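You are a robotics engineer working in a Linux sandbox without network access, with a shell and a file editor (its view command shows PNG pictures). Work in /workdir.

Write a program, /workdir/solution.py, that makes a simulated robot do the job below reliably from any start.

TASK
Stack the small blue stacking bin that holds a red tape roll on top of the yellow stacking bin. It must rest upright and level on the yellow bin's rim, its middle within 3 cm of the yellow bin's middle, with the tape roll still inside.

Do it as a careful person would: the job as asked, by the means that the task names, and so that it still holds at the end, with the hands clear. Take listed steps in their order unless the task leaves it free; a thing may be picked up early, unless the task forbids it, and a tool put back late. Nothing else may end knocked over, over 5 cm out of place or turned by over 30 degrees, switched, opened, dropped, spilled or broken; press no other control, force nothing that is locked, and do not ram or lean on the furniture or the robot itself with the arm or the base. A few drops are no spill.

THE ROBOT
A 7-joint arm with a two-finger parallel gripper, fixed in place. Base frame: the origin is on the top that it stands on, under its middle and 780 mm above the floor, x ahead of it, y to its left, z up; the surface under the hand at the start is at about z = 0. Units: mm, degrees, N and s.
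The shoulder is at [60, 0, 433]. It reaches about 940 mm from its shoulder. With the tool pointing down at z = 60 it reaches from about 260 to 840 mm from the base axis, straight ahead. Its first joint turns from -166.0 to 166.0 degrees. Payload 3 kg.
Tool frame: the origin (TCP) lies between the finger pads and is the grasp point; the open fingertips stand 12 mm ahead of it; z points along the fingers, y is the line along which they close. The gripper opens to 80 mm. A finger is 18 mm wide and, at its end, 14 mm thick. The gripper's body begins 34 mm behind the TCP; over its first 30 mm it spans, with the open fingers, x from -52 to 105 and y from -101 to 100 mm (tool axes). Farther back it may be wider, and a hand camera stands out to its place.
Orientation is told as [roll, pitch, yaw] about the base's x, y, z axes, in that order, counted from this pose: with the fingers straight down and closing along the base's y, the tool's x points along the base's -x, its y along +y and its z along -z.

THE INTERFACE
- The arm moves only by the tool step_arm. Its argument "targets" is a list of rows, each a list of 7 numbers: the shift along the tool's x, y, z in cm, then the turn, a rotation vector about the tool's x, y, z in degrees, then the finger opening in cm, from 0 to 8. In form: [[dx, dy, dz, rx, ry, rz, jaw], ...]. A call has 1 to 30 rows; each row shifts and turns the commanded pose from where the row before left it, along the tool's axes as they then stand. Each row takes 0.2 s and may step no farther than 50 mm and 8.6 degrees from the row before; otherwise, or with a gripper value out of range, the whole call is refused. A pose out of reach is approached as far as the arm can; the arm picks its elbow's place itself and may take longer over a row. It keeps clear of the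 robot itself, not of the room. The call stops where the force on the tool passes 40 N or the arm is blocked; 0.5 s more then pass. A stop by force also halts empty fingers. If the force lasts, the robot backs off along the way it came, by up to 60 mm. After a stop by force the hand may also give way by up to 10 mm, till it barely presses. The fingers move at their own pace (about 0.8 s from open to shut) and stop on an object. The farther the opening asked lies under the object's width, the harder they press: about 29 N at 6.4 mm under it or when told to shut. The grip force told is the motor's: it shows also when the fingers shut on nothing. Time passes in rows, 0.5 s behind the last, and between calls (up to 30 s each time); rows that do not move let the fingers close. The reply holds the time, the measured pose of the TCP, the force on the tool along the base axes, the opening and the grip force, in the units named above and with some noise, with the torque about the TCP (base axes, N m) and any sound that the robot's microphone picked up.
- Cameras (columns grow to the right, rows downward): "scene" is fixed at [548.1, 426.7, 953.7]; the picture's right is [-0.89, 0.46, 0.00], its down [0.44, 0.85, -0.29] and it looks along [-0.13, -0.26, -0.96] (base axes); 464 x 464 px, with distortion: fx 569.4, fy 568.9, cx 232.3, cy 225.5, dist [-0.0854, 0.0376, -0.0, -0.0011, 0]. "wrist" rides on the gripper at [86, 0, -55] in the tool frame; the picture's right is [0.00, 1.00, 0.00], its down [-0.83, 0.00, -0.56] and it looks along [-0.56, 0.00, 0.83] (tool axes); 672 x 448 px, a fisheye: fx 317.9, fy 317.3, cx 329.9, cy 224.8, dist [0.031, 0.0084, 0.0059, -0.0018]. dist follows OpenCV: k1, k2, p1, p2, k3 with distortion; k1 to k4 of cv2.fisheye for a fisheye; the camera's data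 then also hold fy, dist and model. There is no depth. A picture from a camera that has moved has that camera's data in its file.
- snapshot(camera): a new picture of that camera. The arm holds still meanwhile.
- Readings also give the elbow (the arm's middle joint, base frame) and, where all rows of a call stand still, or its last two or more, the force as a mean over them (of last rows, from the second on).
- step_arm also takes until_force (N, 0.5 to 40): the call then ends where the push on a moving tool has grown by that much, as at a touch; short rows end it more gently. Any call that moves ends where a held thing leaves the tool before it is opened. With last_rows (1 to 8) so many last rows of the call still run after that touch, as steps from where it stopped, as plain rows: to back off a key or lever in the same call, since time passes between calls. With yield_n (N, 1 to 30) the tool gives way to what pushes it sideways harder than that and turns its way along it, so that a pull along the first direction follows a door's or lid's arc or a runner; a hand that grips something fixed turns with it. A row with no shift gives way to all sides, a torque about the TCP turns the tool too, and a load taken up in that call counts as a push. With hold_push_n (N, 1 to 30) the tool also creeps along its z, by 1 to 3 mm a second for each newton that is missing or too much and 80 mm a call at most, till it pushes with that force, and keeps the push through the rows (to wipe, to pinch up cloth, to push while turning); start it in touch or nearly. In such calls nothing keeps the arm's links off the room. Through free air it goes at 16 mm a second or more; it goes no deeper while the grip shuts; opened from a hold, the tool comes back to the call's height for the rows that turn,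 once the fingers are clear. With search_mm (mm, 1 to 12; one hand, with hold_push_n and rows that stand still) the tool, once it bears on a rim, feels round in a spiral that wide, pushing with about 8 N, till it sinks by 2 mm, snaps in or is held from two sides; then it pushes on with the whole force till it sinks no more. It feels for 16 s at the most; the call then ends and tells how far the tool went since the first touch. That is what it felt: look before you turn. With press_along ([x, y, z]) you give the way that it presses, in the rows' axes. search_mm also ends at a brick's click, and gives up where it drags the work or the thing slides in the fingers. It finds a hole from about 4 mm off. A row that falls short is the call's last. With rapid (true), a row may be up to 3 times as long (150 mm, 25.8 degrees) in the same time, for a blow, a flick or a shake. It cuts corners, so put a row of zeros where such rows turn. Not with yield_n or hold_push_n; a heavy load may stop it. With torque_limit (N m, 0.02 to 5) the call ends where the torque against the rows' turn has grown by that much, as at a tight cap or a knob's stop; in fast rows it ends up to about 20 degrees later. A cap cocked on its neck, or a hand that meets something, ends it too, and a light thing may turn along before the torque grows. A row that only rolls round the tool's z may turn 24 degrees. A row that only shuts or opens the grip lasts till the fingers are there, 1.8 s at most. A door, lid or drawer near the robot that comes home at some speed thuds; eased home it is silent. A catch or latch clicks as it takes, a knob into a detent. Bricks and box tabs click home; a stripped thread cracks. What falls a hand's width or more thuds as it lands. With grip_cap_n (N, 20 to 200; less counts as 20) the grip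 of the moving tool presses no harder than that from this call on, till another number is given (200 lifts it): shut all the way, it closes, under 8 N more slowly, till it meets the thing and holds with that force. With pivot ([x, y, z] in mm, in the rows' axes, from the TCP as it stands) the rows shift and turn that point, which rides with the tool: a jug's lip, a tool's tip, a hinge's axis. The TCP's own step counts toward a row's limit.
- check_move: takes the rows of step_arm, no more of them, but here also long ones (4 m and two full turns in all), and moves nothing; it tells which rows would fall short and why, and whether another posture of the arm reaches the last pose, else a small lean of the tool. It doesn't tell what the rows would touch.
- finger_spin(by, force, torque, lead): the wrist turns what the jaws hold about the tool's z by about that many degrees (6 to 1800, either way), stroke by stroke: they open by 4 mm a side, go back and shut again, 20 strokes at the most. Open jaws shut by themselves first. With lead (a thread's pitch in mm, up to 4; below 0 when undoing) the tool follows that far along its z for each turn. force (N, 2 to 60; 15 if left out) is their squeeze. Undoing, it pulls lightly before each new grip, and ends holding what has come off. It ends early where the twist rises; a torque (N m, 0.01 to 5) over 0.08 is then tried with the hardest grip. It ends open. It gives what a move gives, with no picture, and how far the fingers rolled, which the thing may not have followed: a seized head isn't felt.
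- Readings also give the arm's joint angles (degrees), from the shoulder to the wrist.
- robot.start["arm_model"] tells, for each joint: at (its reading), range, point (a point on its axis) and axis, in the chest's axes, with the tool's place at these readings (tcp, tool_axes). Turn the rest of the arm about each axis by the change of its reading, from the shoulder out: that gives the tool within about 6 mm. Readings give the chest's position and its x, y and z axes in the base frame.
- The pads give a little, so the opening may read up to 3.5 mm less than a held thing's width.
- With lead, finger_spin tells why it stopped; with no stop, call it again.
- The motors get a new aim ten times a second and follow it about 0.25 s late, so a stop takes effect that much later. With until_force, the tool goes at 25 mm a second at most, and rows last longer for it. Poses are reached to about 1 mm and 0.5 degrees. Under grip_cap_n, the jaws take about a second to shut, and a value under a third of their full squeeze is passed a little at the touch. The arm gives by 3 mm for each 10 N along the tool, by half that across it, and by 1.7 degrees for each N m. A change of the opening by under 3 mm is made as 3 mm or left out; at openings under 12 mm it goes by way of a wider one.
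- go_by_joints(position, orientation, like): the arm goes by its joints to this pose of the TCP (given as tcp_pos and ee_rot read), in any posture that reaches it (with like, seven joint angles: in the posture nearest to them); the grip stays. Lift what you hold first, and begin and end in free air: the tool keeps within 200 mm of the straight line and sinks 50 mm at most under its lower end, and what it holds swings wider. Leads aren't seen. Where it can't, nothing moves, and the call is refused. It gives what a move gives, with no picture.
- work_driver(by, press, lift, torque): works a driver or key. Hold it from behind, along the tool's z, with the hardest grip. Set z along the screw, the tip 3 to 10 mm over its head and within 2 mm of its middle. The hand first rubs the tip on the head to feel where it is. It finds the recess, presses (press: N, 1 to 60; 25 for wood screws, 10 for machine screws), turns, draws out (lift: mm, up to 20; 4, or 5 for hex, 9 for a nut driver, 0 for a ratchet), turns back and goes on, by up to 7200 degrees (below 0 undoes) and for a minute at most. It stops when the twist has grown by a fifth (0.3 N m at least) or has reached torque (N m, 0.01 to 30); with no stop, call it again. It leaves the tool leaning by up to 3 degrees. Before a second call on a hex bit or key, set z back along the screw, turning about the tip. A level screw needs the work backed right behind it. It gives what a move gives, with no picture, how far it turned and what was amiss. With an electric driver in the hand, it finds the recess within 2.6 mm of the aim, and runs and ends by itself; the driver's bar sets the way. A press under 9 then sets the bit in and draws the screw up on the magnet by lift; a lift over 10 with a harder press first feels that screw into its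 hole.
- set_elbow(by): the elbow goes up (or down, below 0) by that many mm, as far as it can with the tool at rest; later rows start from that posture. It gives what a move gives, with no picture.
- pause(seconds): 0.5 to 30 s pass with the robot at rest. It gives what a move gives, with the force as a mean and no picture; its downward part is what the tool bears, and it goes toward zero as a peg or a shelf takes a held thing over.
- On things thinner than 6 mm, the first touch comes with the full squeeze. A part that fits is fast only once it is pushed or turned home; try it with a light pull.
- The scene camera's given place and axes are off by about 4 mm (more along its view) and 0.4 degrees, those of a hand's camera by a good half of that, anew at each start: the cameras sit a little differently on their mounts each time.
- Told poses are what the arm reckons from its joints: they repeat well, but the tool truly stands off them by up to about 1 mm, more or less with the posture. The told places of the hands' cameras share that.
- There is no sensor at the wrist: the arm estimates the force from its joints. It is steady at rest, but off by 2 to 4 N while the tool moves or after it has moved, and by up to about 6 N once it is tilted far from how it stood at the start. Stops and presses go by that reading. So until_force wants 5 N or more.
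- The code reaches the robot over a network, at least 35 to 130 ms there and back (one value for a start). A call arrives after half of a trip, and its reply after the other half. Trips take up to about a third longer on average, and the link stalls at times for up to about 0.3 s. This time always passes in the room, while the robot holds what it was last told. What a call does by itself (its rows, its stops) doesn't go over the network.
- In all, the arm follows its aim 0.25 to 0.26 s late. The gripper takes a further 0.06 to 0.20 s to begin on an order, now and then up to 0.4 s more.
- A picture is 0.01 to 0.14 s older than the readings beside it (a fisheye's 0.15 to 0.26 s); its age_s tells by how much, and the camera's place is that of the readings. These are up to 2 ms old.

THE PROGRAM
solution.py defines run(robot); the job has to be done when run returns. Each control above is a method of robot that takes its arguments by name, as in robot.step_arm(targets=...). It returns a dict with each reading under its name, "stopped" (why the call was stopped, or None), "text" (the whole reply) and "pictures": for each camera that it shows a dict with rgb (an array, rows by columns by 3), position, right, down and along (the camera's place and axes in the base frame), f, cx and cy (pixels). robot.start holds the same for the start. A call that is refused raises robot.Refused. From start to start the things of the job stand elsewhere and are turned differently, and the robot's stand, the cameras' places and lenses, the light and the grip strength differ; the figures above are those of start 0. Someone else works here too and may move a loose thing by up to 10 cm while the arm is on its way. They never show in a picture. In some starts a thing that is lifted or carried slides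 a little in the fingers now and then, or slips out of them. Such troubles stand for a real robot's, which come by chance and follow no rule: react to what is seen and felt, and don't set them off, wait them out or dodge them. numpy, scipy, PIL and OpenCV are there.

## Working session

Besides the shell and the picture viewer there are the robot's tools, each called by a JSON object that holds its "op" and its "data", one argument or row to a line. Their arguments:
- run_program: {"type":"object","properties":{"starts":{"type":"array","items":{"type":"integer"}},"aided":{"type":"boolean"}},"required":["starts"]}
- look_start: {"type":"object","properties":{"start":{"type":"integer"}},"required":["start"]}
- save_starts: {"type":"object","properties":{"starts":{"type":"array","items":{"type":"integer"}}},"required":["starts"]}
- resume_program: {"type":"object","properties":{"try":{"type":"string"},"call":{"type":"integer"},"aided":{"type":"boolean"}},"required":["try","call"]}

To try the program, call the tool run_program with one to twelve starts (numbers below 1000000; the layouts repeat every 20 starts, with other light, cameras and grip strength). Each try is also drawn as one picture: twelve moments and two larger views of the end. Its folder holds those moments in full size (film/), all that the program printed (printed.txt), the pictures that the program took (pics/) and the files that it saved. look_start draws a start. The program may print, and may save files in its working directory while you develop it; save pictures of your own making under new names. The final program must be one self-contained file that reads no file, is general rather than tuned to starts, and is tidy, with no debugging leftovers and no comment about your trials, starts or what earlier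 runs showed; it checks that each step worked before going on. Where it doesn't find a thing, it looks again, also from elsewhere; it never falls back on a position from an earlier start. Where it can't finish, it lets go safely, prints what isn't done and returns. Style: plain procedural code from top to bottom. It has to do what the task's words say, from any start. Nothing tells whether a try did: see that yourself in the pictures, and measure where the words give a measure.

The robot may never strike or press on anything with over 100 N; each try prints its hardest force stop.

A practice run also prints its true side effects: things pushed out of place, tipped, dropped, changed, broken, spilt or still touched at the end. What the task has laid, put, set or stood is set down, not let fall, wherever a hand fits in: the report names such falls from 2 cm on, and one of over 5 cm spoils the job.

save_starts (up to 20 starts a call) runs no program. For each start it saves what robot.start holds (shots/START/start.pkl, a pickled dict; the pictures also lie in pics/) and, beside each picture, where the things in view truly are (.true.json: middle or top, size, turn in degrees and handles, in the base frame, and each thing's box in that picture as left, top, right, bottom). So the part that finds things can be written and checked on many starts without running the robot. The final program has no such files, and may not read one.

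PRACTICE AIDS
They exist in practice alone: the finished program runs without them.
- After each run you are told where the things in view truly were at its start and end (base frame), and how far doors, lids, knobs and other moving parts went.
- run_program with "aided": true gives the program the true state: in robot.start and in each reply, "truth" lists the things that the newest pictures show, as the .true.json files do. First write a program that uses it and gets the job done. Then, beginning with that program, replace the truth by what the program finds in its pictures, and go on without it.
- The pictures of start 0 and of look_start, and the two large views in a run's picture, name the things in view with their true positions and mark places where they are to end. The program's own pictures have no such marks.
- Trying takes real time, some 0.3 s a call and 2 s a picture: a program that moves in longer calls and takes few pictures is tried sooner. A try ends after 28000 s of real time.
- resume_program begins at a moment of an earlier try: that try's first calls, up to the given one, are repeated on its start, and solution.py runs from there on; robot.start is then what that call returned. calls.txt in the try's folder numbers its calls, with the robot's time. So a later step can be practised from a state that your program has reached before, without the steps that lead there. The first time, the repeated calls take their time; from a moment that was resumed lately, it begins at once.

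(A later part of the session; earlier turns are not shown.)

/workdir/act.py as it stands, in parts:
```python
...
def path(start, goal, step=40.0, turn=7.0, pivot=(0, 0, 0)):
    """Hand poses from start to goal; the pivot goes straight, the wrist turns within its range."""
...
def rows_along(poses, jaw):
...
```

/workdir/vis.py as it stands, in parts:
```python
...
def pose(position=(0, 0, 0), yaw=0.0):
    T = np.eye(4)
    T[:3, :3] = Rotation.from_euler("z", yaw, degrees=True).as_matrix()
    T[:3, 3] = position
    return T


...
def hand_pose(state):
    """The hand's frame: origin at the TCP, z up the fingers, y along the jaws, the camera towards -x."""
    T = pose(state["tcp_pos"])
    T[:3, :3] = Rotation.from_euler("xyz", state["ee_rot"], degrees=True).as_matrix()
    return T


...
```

View /workdir/pics/e1.png

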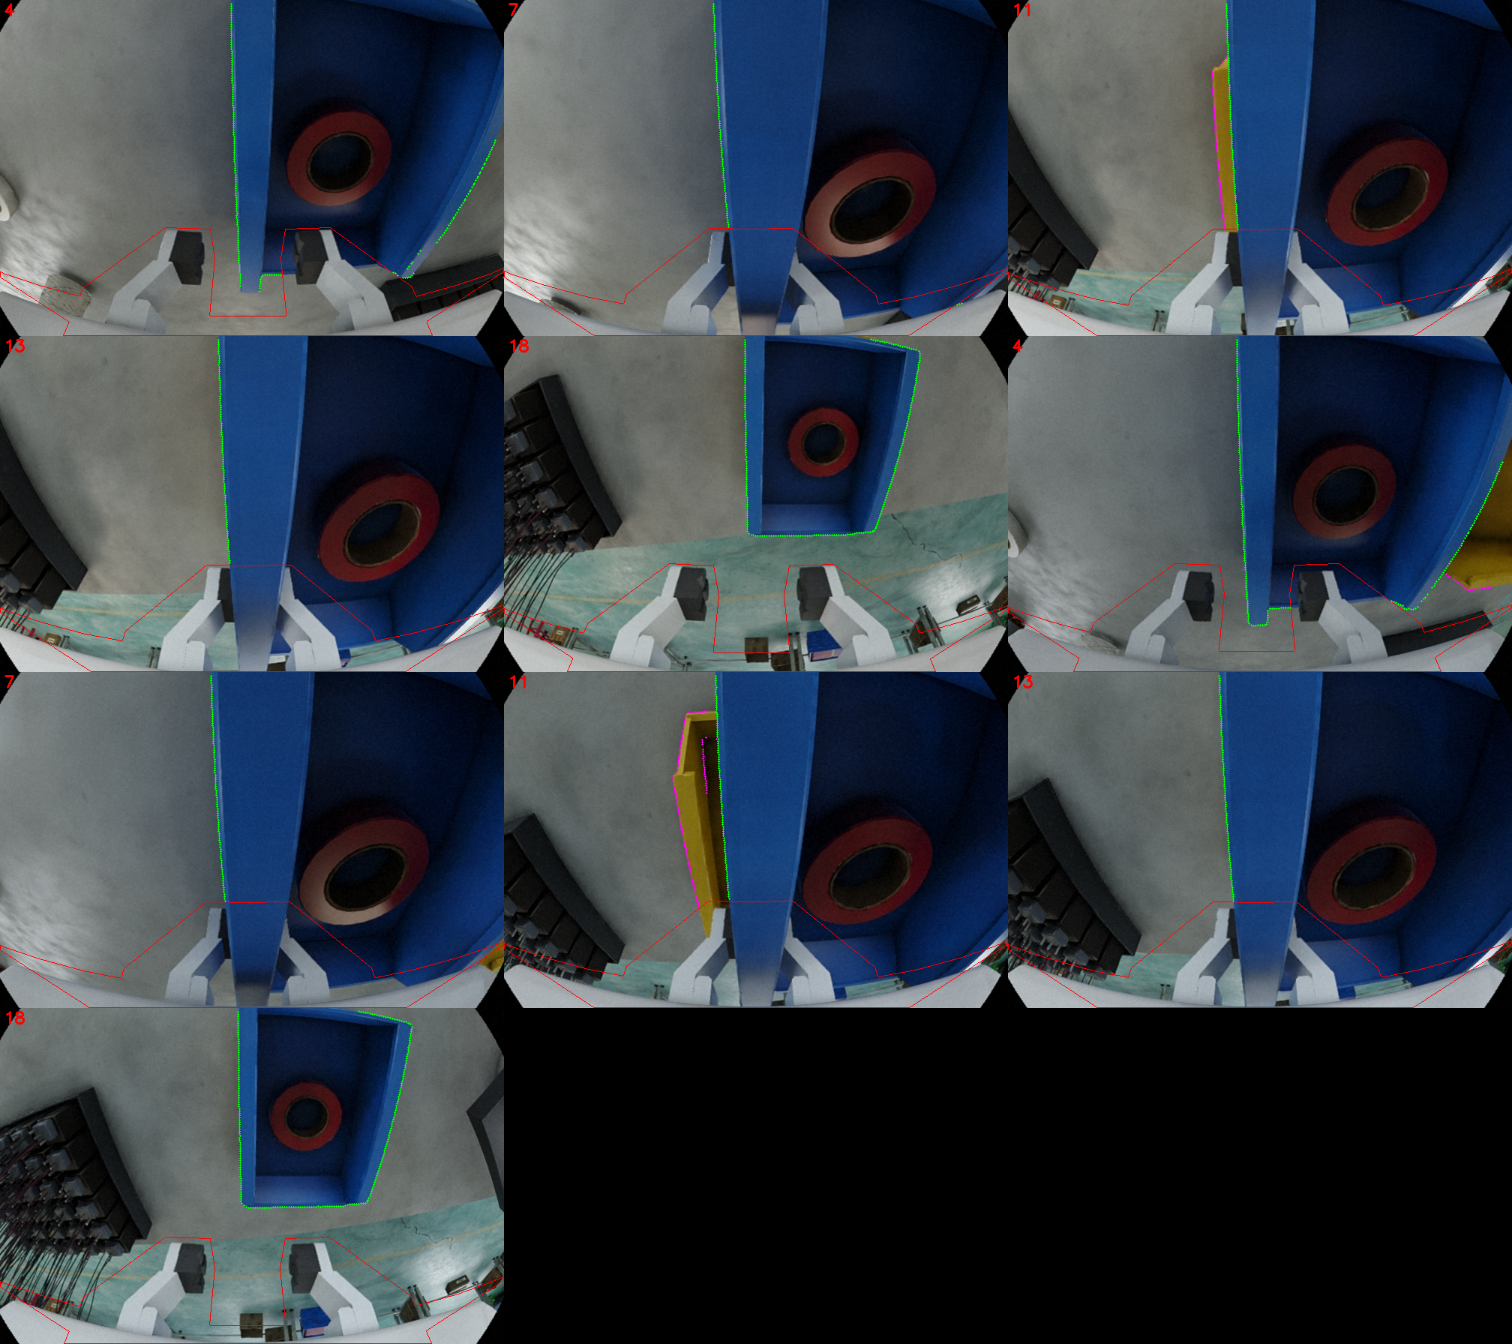

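View /workdir/runs/008_start31/film.png

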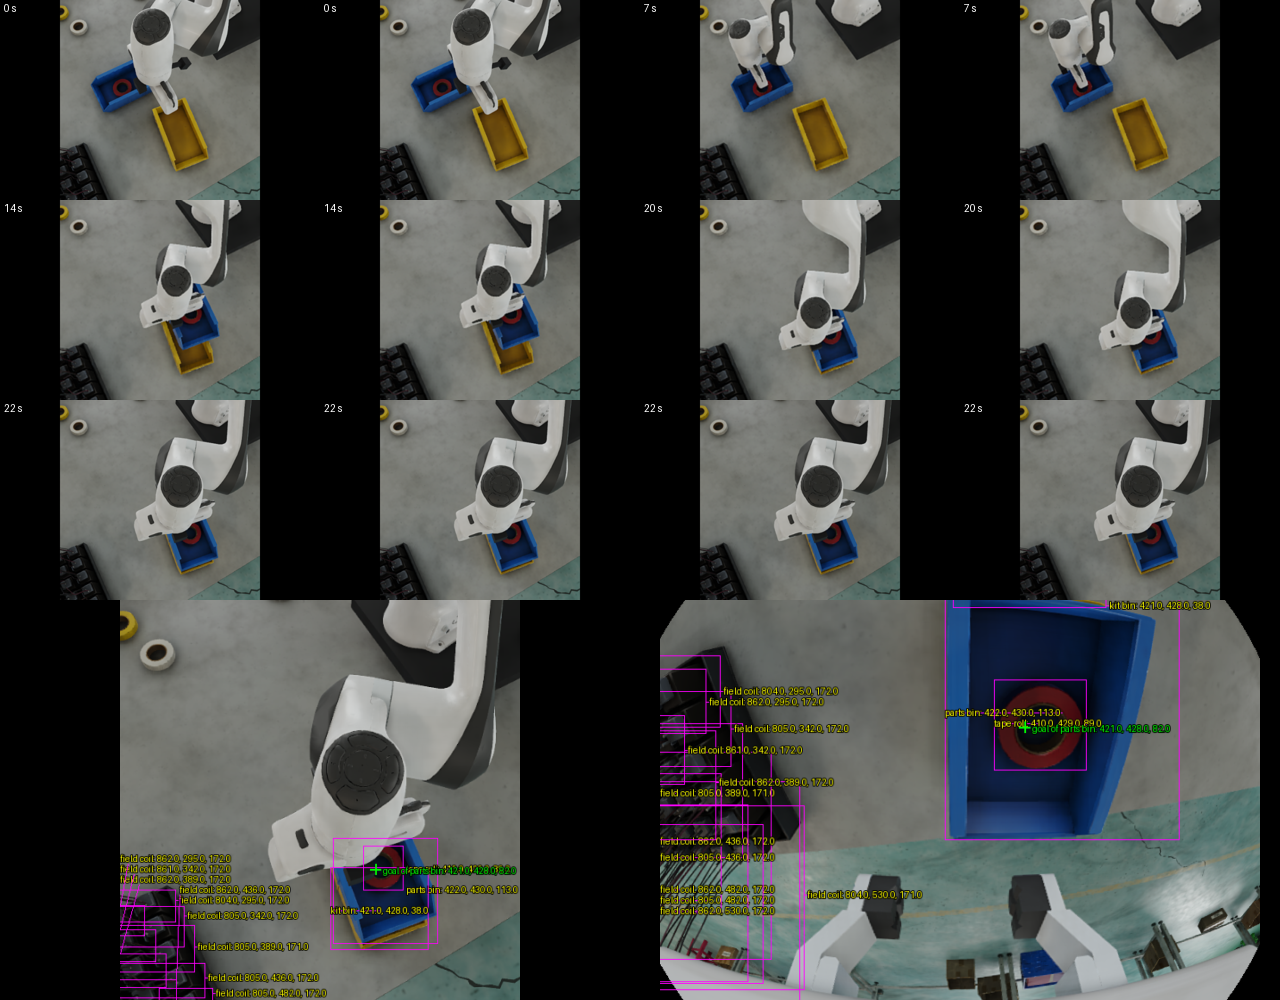

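```bash
cd /workdir && ls runs/008_start31 runs/008_start31/film; cat runs/008_start31/printed.txt; cat runs/008_start31/calls.txt | cut -c1-150; grep -h "^#[89] \|^#1[01] " runs/00[67]_start[23]/dev.txt | cut -c1-230
```

```text
runs/008_start31:
calls.txt
dev.txt
film
film.png
log.pkl
pics
printed.txt
solution.py

runs/008_start31/film:
00_0s.png
01_0s.png
02_7s.png
03_7s.png
04_14s.png
05_14s.png
06_20s.png
07_20s.png
08_22s.png
09_22s.png
10_22s.png
11_22s.png
1 2.8 s step_arm
2 2.8 s snapshot
3 4.1 s step_arm
4 4.2 s snapshot
5 6.9 s step_arm
6 8.1 s step_arm
7 8.2 s snapshot
8 10.2 s step_arm
9 10.2 s snapshot
10 14.1 s step_arm
11 14.2 s snapshot
12 15.6 s step_arm
13 15.7 s snapshot
14 17.0 s step_arm
15 19.1 s step_arm
16 20.2 s step_arm
17 21.6 s step_arm
18 21.6 s snapshot
19 21.8 s snapshot
#8 step_arm n7 t14.0 [542 8 157] [0 -0 179] w3.8 g36 F[1 -0 -2] q[13 21 -10 140 9 20 -185] |blue [541 73 133] y89 t1 |tape [540 96 108] y89 t1
#9 snapshot wrist |blue [541 73 132] y89 t1
#10 step_arm n11 t16.9 [485 250 158] [-0 -0 163] w3.8 g36 F[0 -2 -3] q[42 22 -10 138 12 21 -142] |blue [503 312 134] y73 t0 |tape [508 335 110] y73 t0
#11 snapshot wrist |blue [502 313 134] y73 t0
#8 step_arm n8 t11.4 [444 183 158] [0 -0 -1] w3.8 g21 F[1 1 -3] q[34 15 -7 151 8 14 21] |blue [445 118 134] y89 t1 |tape [443 94 110] y89 t1
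#9 snapshot wrist |tape [443 95 110] y89 t1
#10 step_arm n11 t14.3 [464 409 156] [-0 -0 18] w3.8 g21 F[2 1 -2] q[48 31 -2 121 2 28 26] |blue [487 348 132] y108 t0 |tape [494 326 108] y109 t0
#11 snapshot wrist |tape [493 326 108] y109 t0
```

```bash
cd /workdir && cp solution.py v1.py && cat > exp.py <<'E'


def run(robot):
    state = dict(robot.start, mount=np.zeros(3))
    goal = pose([453, 358, 159], 82)
    rows = rows_along(path(hand_pose(state), goal, 25, 6, (0, 65, 0)), 0)
    for k in range(0, len(rows), 2):
        state.update(robot.step_arm(targets=rows[k:k + 2]))
        for _ in range(2): robot.snapshot(camera="scene")
E
cat vis.py act.py exp.py shim.py > solution.py
```

```text
(no output)
```

{"op": "resume_program", "data": {
  "try": "008_start31",
  "call": 9,
  "aided": true
}}

```text
start 31: the program ran to its end; ended at 19 s after 24 calls; force stops 0; side effects: parts bin is still touched; picture: runs/012_start31/film.png
truly, at the start (base frame, mm): parts bin middle [543.0, 120.0, 38.0], turned 90.0 degrees; kit bin middle [434.0, 407.0, 38.0], turned 172.0 degrees; tape roll middle [543.0, 120.0, 14.0], turned 90.0 degrees; field coil middle [804.0, 295.0, 172.0], turned 89.0 degrees; field coil middle [805.0, 342.0, 172.0], turned 89.0 degrees; field coil middle [805.0, 389.0, 171.0], turned 90.0 degrees; field coil middle [805.0, 436.0, 172.0], turned 91.0 degrees; field coil middle [805.0, 482.0, 172.0], turned 91.0 degrees; field coil middle [862.0, 295.0, 172.0], turned 91.0 degrees; field coil middle [861.0, 342.0, 172.0], turned 88.0 degrees
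truly, at the end (base frame, mm): parts bin middle [390.0, 372.0, 139.0], turned 172.0 degrees; kit bin middle [434.0, 407.0, 38.0], turned 172.0 degrees; tape roll middle [384.0, 373.0, 115.0], turned 171.0 degrees; field coil middle [805.0, 342.0, 172.0], turned 89.0 degrees; field coil middle [805.0, 389.0, 171.0], turned 90.0 degrees; field coil middle [804.0, 295.0, 172.0], turned 89.0 degrees; field coil middle [805.0, 436.0, 172.0], turned 91.0 degrees; field coil middle [805.0, 482.0, 172.0], turned 91.0 degrees; field coil middle [804.0, 530.0, 171.0], turned 92.0 degrees; field coil middle [861.0, 342.0, 172.0], turned 88.0 degrees; field coil middle [862.0, 389.0, 172.0], turned 91.0 degrees; field coil middle [862.0, 295.0, 172.0], turned 91.0 degrees; field coil middle [862.0, 436.0, 172.0], turned 91.0 degrees; field coil middle [862.0, 482.0, 172.0], turned 89.0 degrees
```

```bash
cd /workdir && cat $(ls -d runs/* | tail -1)/dev.txt | cut -c1-220
```

```text
#0 start n0 t10.2 [539 55 157] [-0 0 0] w3.9 g30 F[0 -2 -4] q[13 21 -5 140 5 19 3] |blue [542 120 141] y90 t0 |yellow [434 407 38] y172 t0 |tape [542 120 117] y90 t0
#1 step_arm n2 t11.3 [532 86 158] [-0 -0 10] w3.9 g31 F[0 -2 -2] q[14 20 -3 141 2 19 -1] |blue [524 152 143] y100 t0 |tape [524 152 119] y100 t0
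#2 snapshot scene
#3 snapshot scene
#4 step_arm n2 t12.4 [525 121 158] [0 -1 20] w13.3 g5 F[0 -2 -6] q[15 20 -0 141 0 18 -6] |blue [510 173 116] y110 t26 |tape [507 180 85] y110 t26
#5 snapshot scene |blue [512 168 109] y110 t31 |tape [509 175 76] y110 t31
#6 snapshot scene |blue [512 165 107] y110 t34 |tape [510 171 74] y110 t34
#7 step_arm n2 t13.5 [516 157 158] [-0 -0 31] w3.9 g30 F[1 -0 -3] q[16 20 2 140 -2 19 -10] |blue [486 215 137] y121 t1 |tape [483 220 113] y119 t1
#8 snapshot scene
#9 snapshot scene
#10 step_arm n2 t14.6 [506 194 159] [0 -0 41] w3.9 g30 F[1 0 -2] q[18 21 5 139 -4 19 -14] |blue [467 247 138] y131 t1 |tape [463 251 114] y129 t1
#11 snapshot scene
#12 snapshot scene
#13 step_arm n2 t15.8 [497 234 160] [-0 -0 51] w3.9 g29 F[2 -1 -2] q[20 22 7 138 -8 20 -17] |blue [448 278 138] y141 t1 |tape [444 282 114] y140 t1
#14 snapshot scene |blue [448 279 138] y141 t1
#15 snapshot scene
#16 step_arm n2 t16.9 [484 274 159] [-0 -0 61] w3.9 g30 F[1 -1 -2] q[22 23 10 136 -10 22 -21] |blue [428 309 138] y151 t1 |tape [424 312 114] y150 t1
#17 snapshot scene |tape [423 312 114] y150 t1
#18 snapshot scene
#19 step_arm n2 t18.0 [470 316 160] [0 -0 72] w3.9 g31 F[2 -1 -3] q[24 24 12 133 -12 23 -25] |blue [409 341 139] y162 t1 |tape [404 343 115] y160 t1
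#20 snapshot scene
#21 snapshot scene
#22 step_arm n2 t19.1 [454 358 161] [-0 -0 82] w3.9 g30 F[1 -1 -2] q[26 26 14 130 -15 25 -29] |blue [390 372 139] y172 t1 |tape [385 373 115] y171 t1
#23 snapshot scene |tape [384 373 115] y171 t1
#24 snapshot scene
```

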